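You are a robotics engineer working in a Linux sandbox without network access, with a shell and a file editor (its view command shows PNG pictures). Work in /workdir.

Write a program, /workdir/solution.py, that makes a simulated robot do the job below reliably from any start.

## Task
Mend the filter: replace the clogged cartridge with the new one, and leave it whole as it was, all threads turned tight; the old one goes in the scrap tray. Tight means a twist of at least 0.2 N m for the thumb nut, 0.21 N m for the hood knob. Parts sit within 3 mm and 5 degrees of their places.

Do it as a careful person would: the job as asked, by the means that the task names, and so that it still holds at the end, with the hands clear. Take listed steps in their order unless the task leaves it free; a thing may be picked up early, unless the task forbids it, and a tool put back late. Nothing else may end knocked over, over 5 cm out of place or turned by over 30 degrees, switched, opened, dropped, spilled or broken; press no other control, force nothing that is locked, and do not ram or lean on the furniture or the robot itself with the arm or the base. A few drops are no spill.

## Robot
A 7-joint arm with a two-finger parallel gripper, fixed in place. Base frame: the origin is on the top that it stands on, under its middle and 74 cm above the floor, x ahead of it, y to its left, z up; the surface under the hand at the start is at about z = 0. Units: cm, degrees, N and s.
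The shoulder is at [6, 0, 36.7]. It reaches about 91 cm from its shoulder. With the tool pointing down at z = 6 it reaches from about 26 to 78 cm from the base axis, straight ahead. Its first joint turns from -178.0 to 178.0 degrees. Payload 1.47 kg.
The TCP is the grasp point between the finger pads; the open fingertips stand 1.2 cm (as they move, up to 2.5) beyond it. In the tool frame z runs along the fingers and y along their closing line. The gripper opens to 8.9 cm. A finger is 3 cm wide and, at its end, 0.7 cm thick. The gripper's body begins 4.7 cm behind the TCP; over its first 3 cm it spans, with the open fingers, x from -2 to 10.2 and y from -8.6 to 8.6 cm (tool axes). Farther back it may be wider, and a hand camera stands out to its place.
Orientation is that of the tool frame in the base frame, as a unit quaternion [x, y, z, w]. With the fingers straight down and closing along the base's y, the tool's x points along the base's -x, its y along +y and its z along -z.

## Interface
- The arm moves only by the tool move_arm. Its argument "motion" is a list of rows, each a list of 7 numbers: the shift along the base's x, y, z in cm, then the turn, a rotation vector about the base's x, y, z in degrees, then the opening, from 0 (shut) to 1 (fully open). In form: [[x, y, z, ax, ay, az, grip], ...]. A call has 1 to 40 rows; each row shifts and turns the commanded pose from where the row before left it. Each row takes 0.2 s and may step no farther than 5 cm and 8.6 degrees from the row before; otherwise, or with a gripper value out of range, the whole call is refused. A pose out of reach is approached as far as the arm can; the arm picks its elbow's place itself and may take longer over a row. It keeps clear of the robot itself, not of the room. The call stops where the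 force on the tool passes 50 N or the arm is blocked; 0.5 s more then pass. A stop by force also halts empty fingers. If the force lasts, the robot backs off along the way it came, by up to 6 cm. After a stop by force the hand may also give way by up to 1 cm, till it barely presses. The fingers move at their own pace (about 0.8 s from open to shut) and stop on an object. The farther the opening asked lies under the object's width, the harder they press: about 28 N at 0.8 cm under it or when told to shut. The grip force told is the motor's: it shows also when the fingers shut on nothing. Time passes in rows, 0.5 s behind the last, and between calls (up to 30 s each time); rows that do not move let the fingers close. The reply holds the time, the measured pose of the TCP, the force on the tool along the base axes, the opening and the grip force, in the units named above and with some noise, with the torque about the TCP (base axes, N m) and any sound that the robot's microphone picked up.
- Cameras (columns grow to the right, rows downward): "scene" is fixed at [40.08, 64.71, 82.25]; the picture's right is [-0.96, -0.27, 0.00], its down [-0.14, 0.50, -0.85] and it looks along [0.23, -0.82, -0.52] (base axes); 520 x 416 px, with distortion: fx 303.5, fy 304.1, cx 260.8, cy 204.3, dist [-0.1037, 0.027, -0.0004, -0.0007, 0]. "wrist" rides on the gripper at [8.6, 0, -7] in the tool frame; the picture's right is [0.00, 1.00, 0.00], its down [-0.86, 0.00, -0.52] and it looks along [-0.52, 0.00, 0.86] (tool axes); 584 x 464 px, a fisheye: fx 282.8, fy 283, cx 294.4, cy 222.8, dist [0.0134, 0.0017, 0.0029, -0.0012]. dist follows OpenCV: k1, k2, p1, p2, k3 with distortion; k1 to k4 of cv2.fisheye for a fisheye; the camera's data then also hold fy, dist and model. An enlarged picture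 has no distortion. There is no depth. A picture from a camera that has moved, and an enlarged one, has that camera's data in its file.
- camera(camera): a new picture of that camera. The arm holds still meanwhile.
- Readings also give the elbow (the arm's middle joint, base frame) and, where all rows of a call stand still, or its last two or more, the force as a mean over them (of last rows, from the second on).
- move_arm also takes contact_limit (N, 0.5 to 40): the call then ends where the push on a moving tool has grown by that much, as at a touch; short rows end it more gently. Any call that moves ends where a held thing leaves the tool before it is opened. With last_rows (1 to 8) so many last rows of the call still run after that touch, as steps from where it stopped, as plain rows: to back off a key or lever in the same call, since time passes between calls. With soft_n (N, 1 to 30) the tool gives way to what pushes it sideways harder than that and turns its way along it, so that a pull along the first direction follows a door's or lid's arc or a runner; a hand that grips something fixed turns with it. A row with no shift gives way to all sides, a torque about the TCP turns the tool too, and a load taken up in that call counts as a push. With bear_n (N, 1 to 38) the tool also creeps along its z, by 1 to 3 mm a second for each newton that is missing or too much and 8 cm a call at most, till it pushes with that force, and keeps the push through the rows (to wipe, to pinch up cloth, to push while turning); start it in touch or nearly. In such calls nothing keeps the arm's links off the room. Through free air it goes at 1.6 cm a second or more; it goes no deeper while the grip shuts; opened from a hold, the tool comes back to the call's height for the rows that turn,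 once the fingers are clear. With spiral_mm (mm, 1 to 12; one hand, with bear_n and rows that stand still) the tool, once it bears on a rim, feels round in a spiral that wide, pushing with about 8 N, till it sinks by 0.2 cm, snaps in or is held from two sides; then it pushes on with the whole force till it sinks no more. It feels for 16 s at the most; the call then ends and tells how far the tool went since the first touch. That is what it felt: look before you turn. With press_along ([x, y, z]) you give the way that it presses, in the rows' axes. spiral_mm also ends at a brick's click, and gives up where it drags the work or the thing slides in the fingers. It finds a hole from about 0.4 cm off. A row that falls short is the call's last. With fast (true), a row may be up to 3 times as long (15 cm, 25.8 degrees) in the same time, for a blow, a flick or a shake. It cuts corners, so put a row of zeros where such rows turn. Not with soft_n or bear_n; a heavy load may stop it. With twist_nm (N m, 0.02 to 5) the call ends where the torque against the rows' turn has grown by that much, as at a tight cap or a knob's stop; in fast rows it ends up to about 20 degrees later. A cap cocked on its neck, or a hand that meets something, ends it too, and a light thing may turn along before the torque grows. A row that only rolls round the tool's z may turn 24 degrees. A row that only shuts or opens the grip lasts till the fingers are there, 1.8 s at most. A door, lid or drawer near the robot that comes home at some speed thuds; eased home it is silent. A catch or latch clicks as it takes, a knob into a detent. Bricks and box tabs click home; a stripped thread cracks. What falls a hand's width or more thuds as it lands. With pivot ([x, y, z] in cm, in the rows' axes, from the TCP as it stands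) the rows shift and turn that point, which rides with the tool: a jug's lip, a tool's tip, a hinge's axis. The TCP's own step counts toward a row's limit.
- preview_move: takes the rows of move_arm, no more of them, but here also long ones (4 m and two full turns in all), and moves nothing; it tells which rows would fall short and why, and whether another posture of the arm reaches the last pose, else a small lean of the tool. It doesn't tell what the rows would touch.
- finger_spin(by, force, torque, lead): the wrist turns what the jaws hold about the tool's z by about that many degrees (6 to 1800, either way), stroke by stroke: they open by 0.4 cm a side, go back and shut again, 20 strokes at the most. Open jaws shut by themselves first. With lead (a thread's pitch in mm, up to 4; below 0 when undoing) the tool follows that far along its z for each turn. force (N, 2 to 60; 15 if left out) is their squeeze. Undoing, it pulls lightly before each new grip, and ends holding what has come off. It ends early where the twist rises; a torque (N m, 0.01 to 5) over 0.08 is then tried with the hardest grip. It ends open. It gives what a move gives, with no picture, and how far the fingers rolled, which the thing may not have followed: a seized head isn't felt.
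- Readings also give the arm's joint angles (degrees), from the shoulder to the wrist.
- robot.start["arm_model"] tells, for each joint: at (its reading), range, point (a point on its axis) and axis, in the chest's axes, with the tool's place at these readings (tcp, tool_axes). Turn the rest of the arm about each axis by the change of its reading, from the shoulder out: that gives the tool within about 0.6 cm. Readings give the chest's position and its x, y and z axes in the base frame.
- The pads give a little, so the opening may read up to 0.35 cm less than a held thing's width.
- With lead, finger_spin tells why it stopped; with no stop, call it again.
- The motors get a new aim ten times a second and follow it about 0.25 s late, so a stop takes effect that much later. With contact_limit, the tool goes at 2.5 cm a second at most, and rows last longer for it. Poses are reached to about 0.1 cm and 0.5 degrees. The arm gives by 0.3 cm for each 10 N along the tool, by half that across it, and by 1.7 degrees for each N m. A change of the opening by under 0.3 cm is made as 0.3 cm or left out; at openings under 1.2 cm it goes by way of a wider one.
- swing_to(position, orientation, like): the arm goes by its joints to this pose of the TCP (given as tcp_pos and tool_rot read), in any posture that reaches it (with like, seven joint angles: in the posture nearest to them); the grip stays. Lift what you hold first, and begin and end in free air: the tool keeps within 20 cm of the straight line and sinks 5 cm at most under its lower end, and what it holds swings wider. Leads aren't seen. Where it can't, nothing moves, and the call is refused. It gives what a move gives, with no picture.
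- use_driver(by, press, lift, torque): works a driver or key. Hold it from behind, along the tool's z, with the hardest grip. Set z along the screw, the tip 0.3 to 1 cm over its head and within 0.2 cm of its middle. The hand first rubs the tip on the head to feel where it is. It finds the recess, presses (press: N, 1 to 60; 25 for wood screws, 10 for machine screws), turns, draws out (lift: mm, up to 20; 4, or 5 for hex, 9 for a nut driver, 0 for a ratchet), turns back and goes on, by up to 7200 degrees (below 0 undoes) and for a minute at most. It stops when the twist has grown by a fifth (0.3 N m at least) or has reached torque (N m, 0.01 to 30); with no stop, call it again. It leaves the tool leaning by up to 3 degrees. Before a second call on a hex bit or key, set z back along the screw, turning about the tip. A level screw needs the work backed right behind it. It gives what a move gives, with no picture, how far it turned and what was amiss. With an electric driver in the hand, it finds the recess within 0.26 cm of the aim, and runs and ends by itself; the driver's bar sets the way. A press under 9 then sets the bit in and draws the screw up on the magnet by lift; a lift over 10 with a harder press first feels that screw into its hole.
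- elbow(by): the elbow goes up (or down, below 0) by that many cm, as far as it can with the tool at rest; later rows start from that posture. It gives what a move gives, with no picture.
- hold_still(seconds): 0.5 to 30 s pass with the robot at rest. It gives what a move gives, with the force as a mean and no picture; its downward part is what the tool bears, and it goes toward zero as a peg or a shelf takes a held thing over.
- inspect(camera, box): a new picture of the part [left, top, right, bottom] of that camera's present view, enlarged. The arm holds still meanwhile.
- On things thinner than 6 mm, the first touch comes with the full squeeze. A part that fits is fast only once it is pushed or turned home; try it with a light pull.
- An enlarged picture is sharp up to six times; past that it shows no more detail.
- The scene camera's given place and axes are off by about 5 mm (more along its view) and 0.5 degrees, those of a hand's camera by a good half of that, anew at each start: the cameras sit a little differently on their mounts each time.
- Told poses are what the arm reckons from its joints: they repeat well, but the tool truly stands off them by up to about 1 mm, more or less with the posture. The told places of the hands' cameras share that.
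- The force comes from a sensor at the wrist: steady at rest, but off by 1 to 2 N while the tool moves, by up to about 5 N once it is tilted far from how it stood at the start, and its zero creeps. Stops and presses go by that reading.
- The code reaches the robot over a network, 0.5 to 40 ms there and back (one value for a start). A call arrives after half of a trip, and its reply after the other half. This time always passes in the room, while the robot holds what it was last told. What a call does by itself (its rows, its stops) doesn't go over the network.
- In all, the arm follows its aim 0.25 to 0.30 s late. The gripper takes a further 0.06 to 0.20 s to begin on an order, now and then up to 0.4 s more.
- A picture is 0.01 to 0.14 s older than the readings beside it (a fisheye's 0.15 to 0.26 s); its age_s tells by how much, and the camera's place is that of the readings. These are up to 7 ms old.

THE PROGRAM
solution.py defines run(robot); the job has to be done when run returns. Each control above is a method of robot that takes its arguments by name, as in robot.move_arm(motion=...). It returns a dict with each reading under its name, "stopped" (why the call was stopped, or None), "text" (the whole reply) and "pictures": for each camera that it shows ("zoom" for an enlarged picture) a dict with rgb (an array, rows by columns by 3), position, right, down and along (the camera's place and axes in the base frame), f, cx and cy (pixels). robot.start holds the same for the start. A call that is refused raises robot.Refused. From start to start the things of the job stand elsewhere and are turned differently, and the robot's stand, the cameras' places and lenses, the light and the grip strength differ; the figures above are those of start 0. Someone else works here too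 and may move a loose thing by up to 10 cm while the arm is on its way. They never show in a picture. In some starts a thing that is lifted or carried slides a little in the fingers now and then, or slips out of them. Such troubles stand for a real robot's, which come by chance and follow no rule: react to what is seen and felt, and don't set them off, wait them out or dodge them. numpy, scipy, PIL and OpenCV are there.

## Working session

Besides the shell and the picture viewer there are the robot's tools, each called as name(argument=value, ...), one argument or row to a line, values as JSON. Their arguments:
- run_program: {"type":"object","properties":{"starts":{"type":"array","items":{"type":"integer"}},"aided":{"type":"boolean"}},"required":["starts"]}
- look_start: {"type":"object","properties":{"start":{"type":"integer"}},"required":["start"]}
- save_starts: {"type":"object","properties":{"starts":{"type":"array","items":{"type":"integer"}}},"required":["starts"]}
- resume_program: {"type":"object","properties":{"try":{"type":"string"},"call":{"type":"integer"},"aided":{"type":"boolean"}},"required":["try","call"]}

Start 0 reads:
clock: 0.0
tcp_pos: [30.19, -34.01, 36.85]
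tool_rot: [0.0, 1.0, 0.0, 0.0]
wrist_force: [0.0, 0.0, 0.0]
wrist_torque: [0.0, 0.0, 0.0]
opening: 8.88
finger_force: 0.2
joint angles: [-59.3, -11.4, 4.4, 122.2, 0.9, 69.2, 124.7]
elbow: [5.98, 0.79, 66.5]
chest position: [-0.01, -0.01, 36.71]
chest axes: [[1.0, -0.0002, 0.0], [0.0002, 1.0, 0.0], [0.0, 0.0, 1.0]]
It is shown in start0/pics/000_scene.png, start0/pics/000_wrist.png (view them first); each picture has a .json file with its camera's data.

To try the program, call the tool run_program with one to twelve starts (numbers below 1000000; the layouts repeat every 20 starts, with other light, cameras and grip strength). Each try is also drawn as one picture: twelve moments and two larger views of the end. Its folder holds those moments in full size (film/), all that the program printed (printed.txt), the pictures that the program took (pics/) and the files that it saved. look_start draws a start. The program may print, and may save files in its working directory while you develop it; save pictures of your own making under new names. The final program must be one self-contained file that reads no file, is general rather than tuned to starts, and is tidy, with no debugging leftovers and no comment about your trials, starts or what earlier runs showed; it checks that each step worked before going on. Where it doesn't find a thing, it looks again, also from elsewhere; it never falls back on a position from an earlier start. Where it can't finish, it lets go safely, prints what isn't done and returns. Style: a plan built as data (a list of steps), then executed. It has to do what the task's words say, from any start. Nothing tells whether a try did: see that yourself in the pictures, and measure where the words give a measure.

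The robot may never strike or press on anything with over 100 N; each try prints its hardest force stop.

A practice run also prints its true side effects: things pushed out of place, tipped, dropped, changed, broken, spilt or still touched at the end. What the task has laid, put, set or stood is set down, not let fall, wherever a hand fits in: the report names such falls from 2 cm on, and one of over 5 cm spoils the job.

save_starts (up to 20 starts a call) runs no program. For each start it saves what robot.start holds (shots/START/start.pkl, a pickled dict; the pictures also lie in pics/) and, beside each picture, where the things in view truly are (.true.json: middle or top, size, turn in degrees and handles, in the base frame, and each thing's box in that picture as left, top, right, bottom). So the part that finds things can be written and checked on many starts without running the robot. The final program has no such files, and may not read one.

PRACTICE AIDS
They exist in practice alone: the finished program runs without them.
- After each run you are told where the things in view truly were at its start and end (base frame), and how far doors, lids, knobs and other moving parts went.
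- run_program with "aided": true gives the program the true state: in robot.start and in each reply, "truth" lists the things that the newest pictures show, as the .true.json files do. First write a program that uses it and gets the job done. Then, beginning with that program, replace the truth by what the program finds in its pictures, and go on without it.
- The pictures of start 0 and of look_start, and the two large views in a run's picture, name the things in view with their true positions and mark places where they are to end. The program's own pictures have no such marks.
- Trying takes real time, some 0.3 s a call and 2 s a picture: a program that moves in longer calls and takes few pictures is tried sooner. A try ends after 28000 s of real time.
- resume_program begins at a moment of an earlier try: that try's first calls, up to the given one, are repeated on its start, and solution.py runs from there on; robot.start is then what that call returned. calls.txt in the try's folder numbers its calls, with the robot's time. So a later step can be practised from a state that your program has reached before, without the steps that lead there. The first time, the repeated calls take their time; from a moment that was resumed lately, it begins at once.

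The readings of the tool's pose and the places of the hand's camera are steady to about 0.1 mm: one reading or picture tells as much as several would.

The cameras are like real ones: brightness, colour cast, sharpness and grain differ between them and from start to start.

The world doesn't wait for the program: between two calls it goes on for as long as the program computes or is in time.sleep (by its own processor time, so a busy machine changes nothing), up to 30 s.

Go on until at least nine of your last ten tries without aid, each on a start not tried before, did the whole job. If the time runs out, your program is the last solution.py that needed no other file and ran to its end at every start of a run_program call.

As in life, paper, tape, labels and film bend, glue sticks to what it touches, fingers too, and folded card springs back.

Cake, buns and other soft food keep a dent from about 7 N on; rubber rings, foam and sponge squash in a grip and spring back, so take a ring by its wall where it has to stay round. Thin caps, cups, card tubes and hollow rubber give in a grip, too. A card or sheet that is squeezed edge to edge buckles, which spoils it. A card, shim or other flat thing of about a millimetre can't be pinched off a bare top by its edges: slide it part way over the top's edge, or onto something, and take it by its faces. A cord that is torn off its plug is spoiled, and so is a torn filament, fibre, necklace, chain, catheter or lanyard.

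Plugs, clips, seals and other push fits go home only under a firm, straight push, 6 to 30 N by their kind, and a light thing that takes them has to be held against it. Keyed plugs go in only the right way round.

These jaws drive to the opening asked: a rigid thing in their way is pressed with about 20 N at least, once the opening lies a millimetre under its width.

```bash
cd /workdir; ls -laR . | head -50; cat start0/pics/*.json; nproc; free -g; python3 -c "import cv2, scipy, numpy, sys; print(cv2.__version__, scipy.__version__, numpy.__version__, sys.version)"
```

```text
.:
total 16
drwxr-xr-x  4 agent agent 4096 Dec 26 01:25 .
drwxr-xr-x 22 root  root  4096 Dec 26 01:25 ..
drwxr-xr-x  2 agent agent 4096 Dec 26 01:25 pics
drwxr-xr-x  3 agent agent 4096 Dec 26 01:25 start0

./pics:
total 8
drwxr-xr-x 2 agent agent 4096 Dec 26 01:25 .
drwxr-xr-x 4 agent agent 4096 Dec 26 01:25 ..

./start0:
total 12
drwxr-xr-x 3 agent agent 4096 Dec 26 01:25 .
drwxr-xr-x 4 agent agent 4096 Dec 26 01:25 ..
drwxr-xr-x 2 agent agent 4096 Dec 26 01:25 pics

./start0/pics:
total 584
drwxr-xr-x 2 agent agent   4096 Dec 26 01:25 .
drwxr-xr-x 3 agent agent   4096 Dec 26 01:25 ..
-rw-r--r-- 1 agent agent    273 Jan  1  1970 000_scene.json
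-rw-r--r-- 1 agent agent 261326 Jan  1  1970 000_scene.png
-rw-r--r-- 1 agent agent    266 Jan  1  1970 000_wrist.json
-rw-r--r-- 1 agent agent 316206 Jan  1  1970 000_wrist.png
{"position": [40.08, 64.71, 82.25], "right": [-0.9626, -0.2709, 0.0], "down": [-0.1415, 0.5026, -0.8529], "along": [0.2311, -0.821, -0.5222], "f": 303.5, "cx": 260.8, "cy": 204.3, "fy": 304.1, "dist": [-0.1037, 0.027, -0.0004, -0.0007, 0], "model": "radial", "age_s": 0.04}{"position": [21.5, -34.01, 43.91], "right": [0.0019, 1.0, 0.0], "down": [0.8552, -0.0016, 0.5184], "along": [0.5184, -0.0009, -0.8552], "f": 282.8, "cx": 294.4, "cy": 222.8, "fy": 283.0, "dist": [0.0134, 0.0017, 0.0029, -0.0012], "model": "fisheye", "age_s": 0.227}2
               total        used        free      shared  buff/cache   available
Mem:               3           0           3           0           0           3
Swap:              0           0           0
4.12.0 1.16.1 2.3.5 3.13.15 (main, Aug  5 2026, 12:25:43) [GCC 15.3.0]
```

View /workdir/start0/pics/000_scene.png

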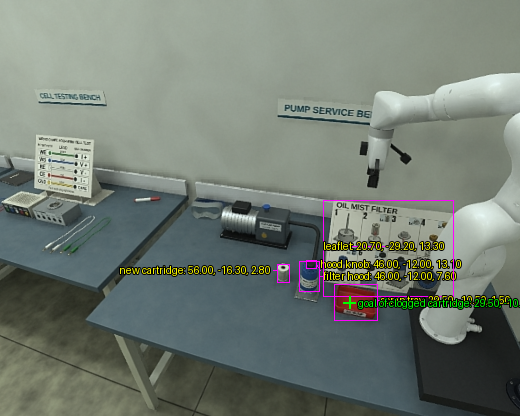

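View /workdir/start0/pics/000_wrist.png

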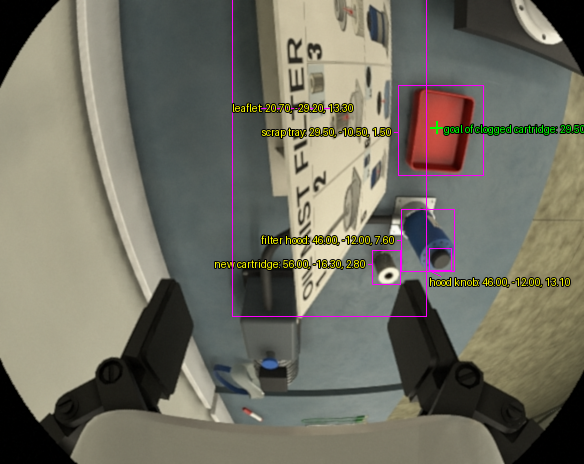

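save_starts(
  starts=[0,1,2,3,4,5,6,7,8,9,10,11,12,13,14,15,16,17,18,19],
)

```text
shots/0: start.pkl, pics/000_scene.true.json, pics/000_wrist.true.json
shots/1: start.pkl, pics/000_scene.true.json, pics/000_wrist.true.json
shots/2: start.pkl, pics/000_scene.true.json, pics/000_wrist.true.json
shots/3: start.pkl, pics/000_scene.true.json, pics/000_wrist.true.json
shots/4: start.pkl, pics/000_scene.true.json, pics/000_wrist.true.json
shots/5: start.pkl, pics/000_scene.true.json, pics/000_wrist.true.json
shots/6: start.pkl, pics/000_scene.true.json, pics/000_wrist.true.json
shots/7: start.pkl, pics/000_scene.true.json, pics/000_wrist.true.json
shots/8: start.pkl, pics/000_scene.true.json, pics/000_wrist.true.json
shots/9: start.pkl, pics/000_scene.true.json, pics/000_wrist.true.json
shots/10: start.pkl, pics/000_scene.true.json, pics/000_wrist.true.json
shots/11: start.pkl, pics/000_scene.true.json, pics/000_wrist.true.json
shots/12: start.pkl, pics/000_scene.true.json, pics/000_wrist.true.json
shots/13: start.pkl, pics/000_scene.true.json, pics/000_wrist.true.json
shots/14: start.pkl, pics/000_scene.true.json, pics/000_wrist.true.json
shots/15: start.pkl, pics/000_scene.true.json, pics/000_wrist.true.json
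shots/16: start.pkl, pics/000_scene.true.json, pics/000_wrist.true.json
shots/17: start.pkl, pics/000_scene.true.json, pics/000_wrist.true.json
shots/18: start.pkl, pics/000_scene.true.json, pics/000_wrist.true.json
shots/19: start.pkl, pics/000_scene.true.json, pics/000_wrist.true.json
```

```bash
cd /workdir; cat > solution.py <<'EOF'
import numpy as np
def run(robot):
    s = robot.start
    for k,v in s.items():
        if k!='pictures': print(k, v)
    r = robot.inspect(camera="scene", box=[320,195,460,300])
    print(r['text'])
    print({k:(v if k!='rgb' else v.shape) for k,v in r['pictures']['zoom'].items()})
    r = robot.inspect(camera="scene", box=[260,240,347,310])
    r = robot.inspect(camera="scene", box=[325,200,390,252])
    r = robot.inspect(camera="scene", box=[385,200,455,256])
    r = robot.inspect(camera="wrist", box=[360,185,480,290])
EOF
```

```text
(no output)
```

run_program(
  starts=[0],
  aided=true,
)

```text
start 0: the program ran to its end; ended at 0 s after 5 calls; force stops 0; side effects: none; picture: runs/002_start0/film.png
truly, at the start (base frame, cm): new cartridge middle [56.0, -16.3, 2.8], turned 97.0 degrees; filter hood middle [46.0, -12.0, 7.6], turned 180.0 degrees; hood knob middle [46.0, -12.0, 13.1], turned 180.0 degrees; scrap top [29.5, -10.5, 0.4], turned 180.0 degrees; leaflet middle [20.7, -29.2, 13.3], turned -177.0 degrees; scrap tray middle [29.5, -10.5, 1.5], turned 180.0 degrees
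truly, at the end (base frame, cm): new cartridge middle [56.0, -16.3, 2.8], turned 97.0 degrees; filter hood middle [46.0, -12.0, 7.6], turned 180.0 degrees; hood knob middle [46.0, -12.0, 13.1], turned 180.0 degrees; scrap top [29.5, -10.5, 0.4], turned 180.0 degrees; leaflet middle [20.7, -29.2, 13.3], turned -177.0 degrees; scrap tray middle [29.5, -10.5, 1.5], turned 180.0 degrees
stopped None
text clock: 0.0
tcp_pos: [30.19, -34.01, 36.85]
tool_rot: [0.0, 1.0, 0.0, 0.0]
wrist_force: [0.0, 0.0, 0.0]
wrist_torque: [0.0, 0.0, 0.0]
opening: 8.88
finger_force: 0.2
joint angles: [-59.3, -11.4, 4.4, 122.2, 0.9, 69.2, 124.7]
elbow: [5.98, 0.79, 66.5]
chest position: [-0.01, -0.01, 36.71]
chest axes: [[1.0, -0.0002, 0.0], [0.0002, 1.0, 0.0], [0.0, 0.0, 1.0]]
clock 0.0
tcp_pos [30.19, -34.01, 36.85]
tool_rot [0.0, 1.0, 0.0, 0.0]
wrist_force [0.0, 0.0, 0.0]
wrist_torque [0.0, 0.0, 0.0]
opening 8.88
finger_force 0.2
joint angles [-59.3, -11.4, 4.4, 122.2, 0.9, 69.2, 124.7]
elbow [5.98, 0.79, 66.5]
chest position [-0.01, -0.01, 36.71]
chest axes [[1.0, -0.0002, 0.0], [0.0002, 1.0, 0.0], [0.0, 0.0, 1.0]]
truth [{'name': 'new cartridge', 'centre': [56.0, -16.3, 2.8], 'size': [4.0, 4.0, 5.5], 'yaw': 97.0, 'tilt': 0, 'foot_top_z': [0.0, 5.5]}, {'name': 'filter hood', 'centre': [46.0, -12.0, 7.6], 'size': [5.8, 5.8, 9.1], 'yaw': 180.0, 'tilt': 0, 'foot_top_z': [3.0, 12.1]}, {'name': 'hood knob', 'centre': [46.0, -12.0, 13.1], 'size': [3.2, 3.2, 1.9], 'yaw': 180.0, 'tilt': 0, 'foot_top_z': [12.1, 14.0]}, {'name': 'scrap', 'top': [29.5, -10.5, 0.4], 'size': [12.4, 9.4], 'yaw': 180.0}, {'name': 'leaflet', 'centre': [20.7, -29.2, 13.3], 'size': [42.0, 19.3, 26.5], 'yaw': -177.0, 'tilt': 0, 'foot_top_z': [0.0, 26.5]}, {'name': 'scrap tray', 'centre': [29.5, -10.5, 1.5], 'size': [13.0, 10.0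, 3.0], 'yaw': 180.0, 'tilt': 0, 'foot_top_z': [0.0, 3.0]}]
arm_model {'at': [-59.32, -11.41, 4.38, 122.2, 0.93, 69.16, 124.66], 'range': [[-175.0, 175.0], [-116.0, 118.0], [-175.0, 175.0], [-3.0, 181.0], [-175.0, 175.0], [-95.0, 178.0], [-175.0, 175.0]], 'point': [[6.0, 0.0, 0.0], [6.0, 0.0, 0.0], [3.04, 4.98, 28.72], [6.01, 0.78, 29.76], [25.87, -27.75, 24.83], [25.87, -27.75, 24.83], [30.2, -34.01, 15.13]], 'axis': [[0.0, 0.0, 1.0], [0.86, 0.5103, 0.0], [-0.1009, 0.1701, 0.9802], [0.8193, 0.5732, -0.0151], [0.5314, -0.7689, -0.3555], [0.8227, 0.5685, 0.0001], [0.0002, -0.0002, -1.0]], 'slides': [False, False, False, False, False, False, False], 'tcp': [30.2, -34.01, 0.15], 'tool_axes': [[-1.0, 0.0003, -0.0002], [0.0003, 1.0, -0.0002], [0.0002, -0.0002, -1.0]]}
3.44 times; it has an f, cx and cy of its own
{'position': array([40.08, 64.71, 82.25]), 'right': array([-0.9626, -0.2709,  0.    ]), 'down': array([-0.1415,  0.5026, -0.8529]), 'along': array([ 0.2311, -0.821 , -0.5222]), 'f': 1045.4, 'cx': -205.0, 'cy': 51.3, 'age_s': 0.06, 'rgb': (417, 520, 3)}
```

```bash
cd /workdir; ls -R runs | head -50; cat runs/002_start0/calls.txt; for i in $(seq 0 19); do python3 - <<EOF
import json,pickle
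s=pickle.load(open('shots/$i/start.pkl','rb'))
print($i, s['tcp_pos'], s['tool_rot'], s['pictures']['scene']['position'], s['joint angles'])
seen={}
for c in ['scene','wrist']:
    t=json.load(open('shots/$i/pics/000_%s.true.json'%c))
    for o in (t if isinstance(t,list) else t.get('things',t)):
        seen.setdefault(o['name'],[o,[]])[1].append(c)
for n,(o,c) in seen.items(): print('   ',n,o.get('centre',o.get('top')),o['size'],o['yaw'],c)
EOF
done
```

```text
runs:
002_start0

runs/002_start0:
calls.txt
film
film.png
pics
printed.txt
solution.py

runs/002_start0/film:
00_0s.png
01_0s.png
02_0s.png
03_0s.png
04_0s.png
05_0s.png
06_0s.png
07_0s.png
08_0s.png
09_0s.png
10_0s.png
11_0s.png

runs/002_start0/pics:
000_scene.json
000_scene.png
000_wrist.json
000_wrist.png
001_zoom.json
001_zoom.png
002_zoom.json
002_zoom.png
003_zoom.json
003_zoom.png
004_zoom.json
004_zoom.png
005_zoom.json
005_zoom.png
1 0.0 s inspect
2 0.0 s inspect
3 0.1 s inspect
4 0.1 s inspect
5 0.1 s inspect
0 [30.19, -34.01, 36.85] [0.0, 1.0, 0.0, 0.0] [40.08 64.71 82.25] [-59.3, -11.4, 4.4, 122.2, 0.9, 69.2, 124.7]
    new cartridge [56.0, -16.3, 2.8] [4.0, 4.0, 5.5] 97.0 ['scene', 'wrist']
    filter hood [46.0, -12.0, 7.6] [5.8, 5.8, 9.1] 180.0 ['scene', 'wrist']
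    hood knob [46.0, -12.0, 13.1] [3.2, 3.2, 1.9] 180.0 ['scene', 'wrist']
    scrap [29.5, -10.5, 0.4] [12.4, 9.4] 180.0 ['scene', 'wrist']
    leaflet [20.7, -29.2, 13.3] [42.0, 19.3, 26.5] -177.0 ['scene', 'wrist']
    scrap tray [29.5, -10.5, 1.5] [13.0, 10.0, 3.0] 180.0 ['scene', 'wrist']
1 [43.36, -16.17, 41.0] [0.001, 1.0, 0.0, 0.0] [22.21 49.77 66.25] [-47.4, -15.2, 21.1, 117.9, 5.5, 76.3, 151.8]
    new cartridge [54.3, 10.9, 2.8] [4.0, 4.0, 5.5] 86.0 ['scene', 'wrist']
    filter hood [56.0, -7.0, 7.6] [5.8, 5.8, 9.1] -180.0 ['scene', 'wrist']
    hood knob [56.0, -7.0, 13.1] [3.2, 3.2, 1.9] -180.0 ['scene', 'wrist']
    scrap [39.5, -5.5, 0.4] [12.4, 9.4] -180.0 ['scene', 'wrist']
    leaflet [19.8, -25.3, 13.3] [42.0, 19.3, 26.5] 171.0 ['scene', 'wrist']
    scrap tray [39.5, -5.5, 1.5] [13.0, 10.0, 3.0] -180.0 ['scene', 'wrist']
2 [41.26, 20.97, 35.53] [0.0, 1.0, 0.0, 0.0] [ 5.23 64.88 66.19] [61.1, -14.1, -27.8, 125.2, -7.1, 67.4, -143.2]
    new cartridge [38.6, 13.4, 2.8] [4.0, 4.0, 5.5] 55.0 ['scene', 'wrist']
    filter hood [41.0, 3.0, 7.6] [5.8, 5.8, 9.1] 180.0 ['scene', 'wrist']
    hood knob [41.0, 3.0, 13.1] [3.2, 3.2, 1.9] 180.0 ['scene', 'wrist']
    scrap [24.5, 4.5, 0.4] [12.4, 9.4] 180.0 ['scene', 'wrist']
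    scrap tray [24.5, 4.5, 1.5] [13.0, 10.0, 3.0] 180.0 ['scene', 'wrist']
3 [44.65, -12.29, 33.27] [0.0, 1.0, -0.001, 0.0] [ 5.21 64.74 66.32] [-106.0, -52.7, 67.2, 125.2, 47.5, 84.3, 123.3]
    new cartridge [46.7, -7.8, 2.8] [4.0, 4.0, 5.5] -89.0 ['scene', 'wrist']
    filter hood [41.0, -17.0, 7.6] [5.8, 5.8, 9.1] 180.0 ['scene', 'wrist']
    hood knob [41.0, -17.0, 13.1] [3.2, 3.2, 1.9] 180.0 ['scene', 'wrist']
    scrap [24.5, -15.5, 0.4] [12.4, 9.4] 180.0 ['scene', 'wrist']
    scrap tray [24.5, -15.5, 1.5] [13.0, 10.0, 3.0] 180.0 ['scene', 'wrist']
    leaflet [16.2, -34.6, 13.3] [42.0, 19.3, 26.5] 179.0 ['scene', 'wrist']
4 [43.08, -17.09, 36.12] [-0.001, 1.0, -0.001, 0.002] [ 22.2  -49.89  66.15] [-54.8, -14.9, 27.4, 125.0, 7.3, 68.2, 149.0]
    new cartridge [37.4, -43.1, 2.8] [4.0, 4.0, 5.5] -167.0 ['scene', 'wrist']
    filter hood [43.1, -33.2, 7.6] [5.8, 5.8, 9.1] -45.0 ['scene', 'wrist']
    hood knob [43.1, -33.2, 13.1] [3.2, 3.2, 1.9] -45.0 ['scene', 'wrist']
    scrap [53.7, -46.0, 0.4] [12.4, 9.4] -45.0 ['scene', 'wrist']
5 [40.17, 18.28, 41.29] [0.0, 1.0, 0.0, 0.001] [40.05 64.68 66.29] [74.4, -23.7, -38.0, 120.5, -14.7, 78.8, -138.4]
    new cartridge [60.2, -17.0, 2.8] [4.0, 4.0, 5.5] 104.0 ['scene', 'wrist']
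    filter hood [46.0, -12.0, 7.6] [5.8, 5.8, 9.1] 180.0 ['scene', 'wrist']
    hood knob [46.0, -12.0, 13.1] [3.2, 3.2, 1.9] 180.0 ['scene', 'wrist']
    scrap [29.5, -10.5, 0.4] [12.4, 9.4] 180.0 ['scene', 'wrist']
6 [38.72, 3.87, 38.09] [0.001, 1.0, 0.0, 0.0] [ 39.89 -49.76  66.18] [79.0, -54.6, -49.2, 132.2, -38.1, 90.3, -135.0]
    new cartridge [64.0, -16.3, 2.8] [4.0, 4.0, 5.5] -172.0 ['scene', 'wrist']
    filter hood [46.0, -17.0, 7.6] [5.8, 5.8, 9.1] 180.0 ['scene', 'wrist']
    hood knob [46.0, -17.0, 13.1] [3.2, 3.2, 1.9] 180.0 ['scene', 'wrist']
    scrap [29.5, -15.5, 0.4] [12.4, 9.4] 180.0 ['scene', 'wrist']
    scrap tray [29.5, -15.5, 1.5] [13.0, 10.0, 3.0] 180.0 ['scene', 'wrist']
7 [37.4, -30.03, 41.56] [0.0, 1.0, 0.0, 0.0] [ 5.14 49.81 82.16] [-31.1, -9.0, -11.6, 111.9, -1.8, 76.9, 137.9]
    new cartridge [52.0, 7.3, 2.8] [4.0, 4.0, 5.5] -42.0 ['scene', 'wrist']
    filter hood [51.0, -12.0, 7.6] [5.8, 5.8, 9.1] 180.0 ['scene', 'wrist']
    hood knob [51.0, -12.0, 13.1] [3.2, 3.2, 1.9] 180.0 ['scene', 'wrist']
    scrap [34.5, -10.5, 0.4] [12.4, 9.4] 180.0 ['scene', 'wrist']
    leaflet [21.4, -33.9, 13.3] [42.0, 19.3, 26.5] -163.0 ['scene', 'wrist']
8 [34.07, -32.01, 39.28] [0.0, 1.0, 0.0, 0.0] [40.14 64.76 82.21] [-51.9, -10.3, 2.9, 117.2, 0.6, 73.1, 130.7]
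    new cartridge [41.9, 5.5, 2.8] [4.0, 4.0, 5.5] -76.0 ['scene', 'wrist']
    filter hood [51.0, -7.0, 7.6] [5.8, 5.8, 9.1] 180.0 ['scene', 'wrist']
    hood knob [51.0, -7.0, 13.1] [3.2, 3.2, 1.9] 180.0 ['scene', 'wrist']
    scrap [34.5, -5.5, 0.4] [12.4, 9.4] 180.0 ['scene', 'wrist']
    leaflet [25.1, -31.9, 13.3] [42.0, 19.3, 26.5] -174.0 ['scene', 'wrist']
9 [35.87, -29.26, 42.04] [0.0, 1.0, 0.001, 0.0] [ 5.01 49.7  82.23] [-49.8, -11.9, 4.8, 114.1, 1.1, 77.8, 134.7]
    new cartridge [55.8, -9.0, 2.8] [4.0, 4.0, 5.5] 162.0 ['scene', 'wrist']
    filter hood [46.0, -12.0, 7.6] [5.8, 5.8, 9.1] 180.0 ['scene', 'wrist']
    hood knob [46.0, -12.0, 13.1] [3.2, 3.2, 1.9] 180.0 ['scene', 'wrist']
    scrap [29.5, -10.5, 0.4] [12.4, 9.4] 180.0 ['scene', 'wrist']
    leaflet [13.6, -35.4, 13.3] [42.0, 19.3, 26.5] 160.0 ['scene', 'wrist']
10 [16.98, -37.67, 36.59] [0.001, 1.0, -0.001, 0.0] [40.04 64.74 66.19] [-79.9, -16.3, 5.5, 127.2, 1.6, 68.9, 104.9]
    new cartridge [59.3, -21.5, 2.8] [4.0, 4.0, 5.5] 29.0 ['scene', 'wrist']
    filter hood [46.0, -17.0, 7.6] [5.8, 5.8, 9.1] 180.0 ['scene', 'wrist']
    hood knob [46.0, -17.0, 13.1] [3.2, 3.2, 1.9] 180.0 ['scene', 'wrist']
    scrap [29.5, -15.5, 0.4] [12.4, 9.4] 180.0 ['scene', 'wrist']
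    leaflet [22.2, -46.0, 13.3] [42.0, 19.3, 26.5] -165.0 ['scene', 'wrist']
    scrap tray [29.5, -15.5, 1.5] [13.0, 10.0, 3.0] 180.0 ['scene', 'wrist']
11 [16.35, -34.48, 36.46] [0.0, 1.0, 0.001, 0.0] [39.85 49.7  66.33] [-78.5, -22.6, 4.5, 132.8, 1.9, 69.8, 105.0]
    new cartridge [63.8, -21.0, 2.8] [4.0, 4.0, 5.5] -167.0 ['scene', 'wrist']
    filter hood [46.0, -17.0, 7.6] [5.8, 5.8, 9.1] -180.0 ['scene', 'wrist']
    hood knob [46.0, -17.0, 13.1] [3.2, 3.2, 1.9] -180.0 ['scene', 'wrist']
    scrap [29.5, -15.5, 0.4] [12.4, 9.4] -180.0 ['scene', 'wrist']
    leaflet [14.8, -39.4, 13.3] [42.0, 19.3, 26.5] 168.0 ['scene', 'wrist']
    scrap tray [29.5, -15.5, 1.5] [13.0, 10.0, 3.0] -180.0 ['scene', 'wrist']
12 [35.35, -29.87, 42.45] [0.0, 1.0, 0.0, 0.0] [ 5.12 49.75 66.2 ] [-50.8, -11.8, 4.7, 113.4, 1.0, 78.4, 133.7]
    new cartridge [75.4, 11.6, 2.8] [4.0, 4.0, 5.5] 16.0 ['scene', 'wrist']
    filter hood [56.0, -2.0, 7.6] [5.8, 5.8, 9.1] 180.0 ['scene', 'wrist']
    hood knob [56.0, -2.0, 13.1] [3.2, 3.2, 1.9] 180.0 ['scene', 'wrist']
    scrap [39.5, -0.5, 0.4] [12.4, 9.4] 180.0 ['scene', 'wrist']
    leaflet [28.1, -29.3, 13.3] [42.0, 19.3, 26.5] 168.0 ['scene', 'wrist']
13 [46.19, -2.97, 32.23] [0.0, 1.0, 0.0, 0.0] [21.94 64.72 66.23] [84.5, 59.6, -112.6, 126.1, 52.8, 88.3, 132.8]
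    new cartridge [62.4, -5.4, 2.8] [4.0, 4.0, 5.5] 96.0 ['scene', 'wrist']
    filter hood [51.0, 3.0, 7.6] [5.8, 5.8, 9.1] 180.0 ['scene', 'wrist']
    hood knob [51.0, 3.0, 13.1] [3.2, 3.2, 1.9] 180.0 ['scene', 'wrist']
    scrap [34.5, 4.5, 0.4] [12.4, 9.4] 180.0 ['scene', 'wrist']
    scrap tray [34.5, 4.5, 1.5] [13.0, 10.0, 3.0] 180.0 ['scene', 'wrist']
    leaflet [25.2, -23.7, 13.3] [42.0, 19.3, 26.5] -177.0 ['scene', 'wrist']
14 [37.6, -19.33, 38.9] [-0.001, 1.0, 0.0, 0.001] [39.95 64.7  66.24] [-40.7, -21.3, 7.9, 127.6, 3.0, 73.4, 145.7]
    new cartridge [56.1, -15.2, 2.8] [4.0, 4.0, 5.5] -157.0 ['scene', 'wrist']
    filter hood [46.0, -7.0, 7.6] [5.8, 5.8, 9.1] -180.0 ['scene', 'wrist']
    hood knob [46.0, -7.0, 13.1] [3.2, 3.2, 1.9] -180.0 ['scene', 'wrist']
    scrap [29.5, -5.5, 0.4] [12.4, 9.4] -180.0 ['scene', 'wrist']
    leaflet [24.4, -41.8, 13.3] [42.0, 19.3, 26.5] -172.0 ['scene', 'wrist']
    scrap tray [29.5, -5.5, 1.5] [13.0, 10.0, 3.0] -180.0 ['scene', 'wrist']
15 [37.74, -10.37, 40.76] [0.001, 1.0, 0.001, -0.001] [ 5.23 49.78 66.28] [-89.1, -50.8, 47.1, 127.6, 34.5, 91.9, 126.5]
    new cartridge [69.3, 15.8, 2.8] [4.0, 4.0, 5.5] 120.0 ['scene', 'wrist']
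    filter hood [56.0, -2.0, 7.6] [5.8, 5.8, 9.1] 180.0 ['scene', 'wrist']
    hood knob [56.0, -2.0, 13.1] [3.2, 3.2, 1.9] 180.0 ['scene', 'wrist']
    scrap [39.5, -0.5, 0.4] [12.4, 9.4] 180.0 ['scene', 'wrist']
    leaflet [32.7, -21.7, 13.3] [42.0, 19.3, 26.5] 176.0 ['scene', 'wrist']
    scrap tray [39.5, -0.5, 1.5] [13.0, 10.0, 3.0] 180.0 ['scene', 'wrist']
16 [39.97, 25.68, 41.49] [0.001, 1.0, 0.0, 0.0] [ 4.98 64.69 82.26] [38.5, -10.4, -1.3, 113.6, -0.2, 76.8, -142.7]
    new cartridge [49.2, -17.9, 2.8] [4.0, 4.0, 5.5] 161.0 ['scene', 'wrist']
    filter hood [46.0, -7.0, 7.6] [5.8, 5.8, 9.1] 180.0 ['scene', 'wrist']
    hood knob [46.0, -7.0, 13.1] [3.2, 3.2, 1.9] 180.0 ['scene', 'wrist']
    scrap [29.5, -5.5, 0.4] [12.4, 9.4] 180.0 ['scene', 'wrist']
17 [37.89, 9.82, 39.14] [0.0, 1.0, 0.0, 0.0] [39.85 64.76 66.22] [65.0, -37.2, -36.5, 131.9, -21.4, 80.2, -141.7]
    new cartridge [41.9, -16.3, 2.8] [4.0, 4.0, 5.5] 125.0 ['scene', 'wrist']
    filter hood [51.0, -7.0, 7.6] [5.8, 5.8, 9.1] 180.0 ['scene', 'wrist']
    hood knob [51.0, -7.0, 13.1] [3.2, 3.2, 1.9] 180.0 ['scene', 'wrist']
    scrap [34.5, -5.5, 0.4] [12.4, 9.4] 180.0 ['scene', 'wrist']
    scrap tray [34.5, -5.5, 1.5] [13.0, 10.0, 3.0] 180.0 ['scene', 'wrist']
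18 [45.52, 8.05, 33.22] [-0.001, 1.0, -0.001, -0.001] [40.12 64.79 66.17] [91.4, -40.0, -65.9, 126.9, -37.3, 75.6, -137.6]
    new cartridge [68.8, -24.4, 2.8] [4.0, 4.0, 5.5] -30.0 ['scene', 'wrist']
    filter hood [56.0, -17.0, 7.6] [5.8, 5.8, 9.1] 180.0 ['scene', 'wrist']
    hood knob [56.0, -17.0, 13.1] [3.2, 3.2, 1.9] 180.0 ['scene', 'wrist']
    scrap [39.5, -15.5, 0.4] [12.4, 9.4] 180.0 ['scene', 'wrist']
    scrap tray [39.5, -15.5, 1.5] [13.0, 10.0, 3.0] 180.0 ['scene', 'wrist']
19 [30.73, -25.49, 32.22] [0.0, 1.0, 0.0, 0.0] [40.03 49.7  66.24] [-52.0, -21.9, 5.6, 139.3, 2.4, 62.6, 132.1]
    new cartridge [65.1, -0.1, 2.8] [4.0, 4.0, 5.5] 126.0 ['scene', 'wrist']
    filter hood [46.0, -17.0, 7.6] [5.8, 5.8, 9.1] 180.0 ['scene', 'wrist']
    hood knob [46.0, -17.0, 13.1] [3.2, 3.2, 1.9] 180.0 ['scene', 'wrist']
    scrap [29.5, -15.5, 0.4] [12.4, 9.4] 180.0 ['scene', 'wrist']
    leaflet [29.0, -43.9, 13.3] [42.0, 19.3, 26.5] 162.0 ['scene', 'wrist']
    scrap tray [29.5, -15.5, 1.5] [13.0, 10.0, 3.0] 180.0 ['scene', 'wrist']
```

View /workdir/runs/002_start0/pics/001_zoom.png

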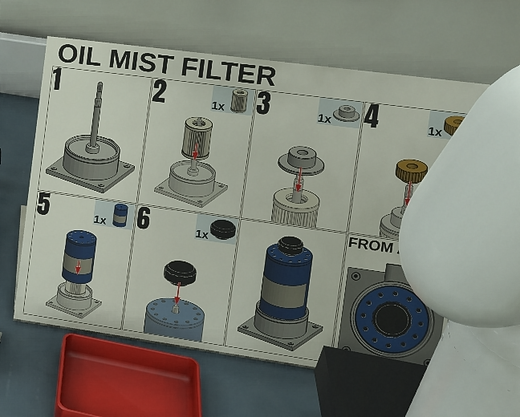

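View /workdir/runs/002_start0/pics/002_zoom.png

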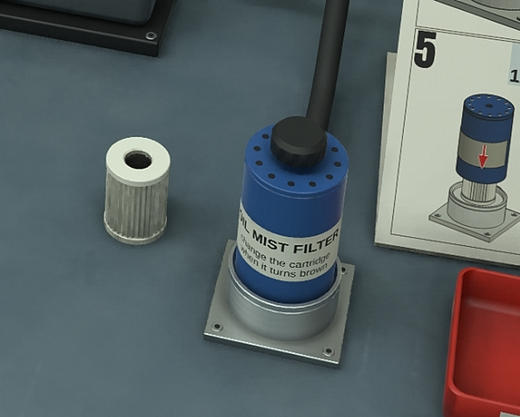

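View /workdir/runs/002_start0/pics/005_zoom.png

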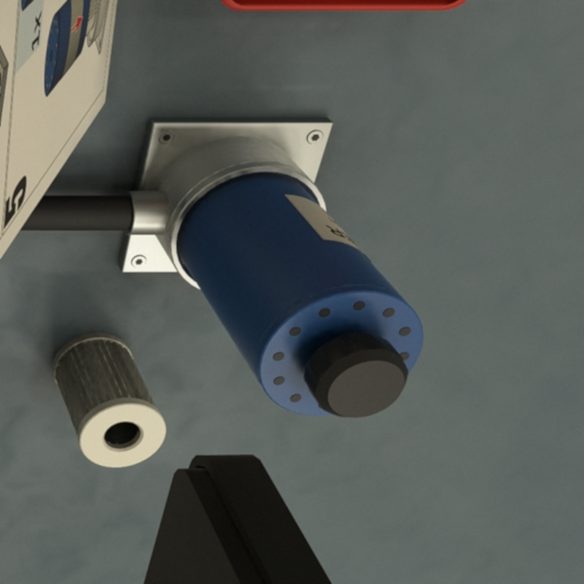

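```bash
cd /workdir; cat shots/0/pics/000_wrist.true.json; ls shots/0/pics; python3 - <<'EOF'
import pickle, numpy as np, cv2
for name,cols in (('scene',3),('wrist',3)):
  for g in range(0,20,9):
    ims=[]
    for i in range(g,min(g+9,20)):
        s=pickle.load(open(f'shots/{i}/start.pkl','rb'))
        im=s['pictures'][name]['rgb'][:,:,::-1].copy()
        cv2.putText(im,str(i),(5,25),0,0.9,(0,255,255),2)
        ims.append(im)
    while len(ims)%cols: ims.append(np.zeros_like(ims[0]))
    cv2.imwrite(f'pics/all_{name}_{g}.png',np.vstack([np.hstack(ims[k:k+cols]) for k in range(0,len(ims),cols)]))
EOF
```

```text
{"time_s": 0.0, "things": [{"name": "new cartridge", "centre": [56.0, -16.3, 2.8], "size": [4.0, 4.0, 5.5], "yaw": 97.0, "tilt": 0, "foot_top_z": [0.0, 5.5], "box": [372, 250, 400, 284]}, {"name": "filter hood", "centre": [46.0, -12.0, 7.6], "size": [5.8, 5.8, 9.1], "yaw": 180.0, "tilt": 0, "foot_top_z": [3.0, 12.1], "box": [401, 209, 454, 271]}, {"name": "hood knob", "centre": [46.0, -12.0, 13.1], "size": [3.2, 3.2, 1.9], "yaw": 180.0, "tilt": 0, "foot_top_z": [12.1, 14.0], "box": [429, 248, 451, 270]}, {"name": "scrap", "top": [29.5, -10.5, 0.4], "size": [12.4, 9.4], "yaw": 180.0}, {"name": "leaflet", "centre": [20.7, -29.2, 13.3], "size": [42.0, 19.3, 26.5], "yaw": -177.0, "tilt": 0, "foot_top_z": [0.0, 26.5], "box": [232, -104, 426, 316]}, {"name": "scrap tray", "centre": [29.5, -10.5, 1.5], "size": [13.0, 10.0, 3.0], "yaw": 180.0, "tilt": 0, "foot_top_z": [0.0, 3.0], "box": [398, 85, 483, 175]}]}000_scene.json
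000_scene.png
000_scene.true.json
000_wrist.json
000_wrist.png
000_wrist.true.json
```

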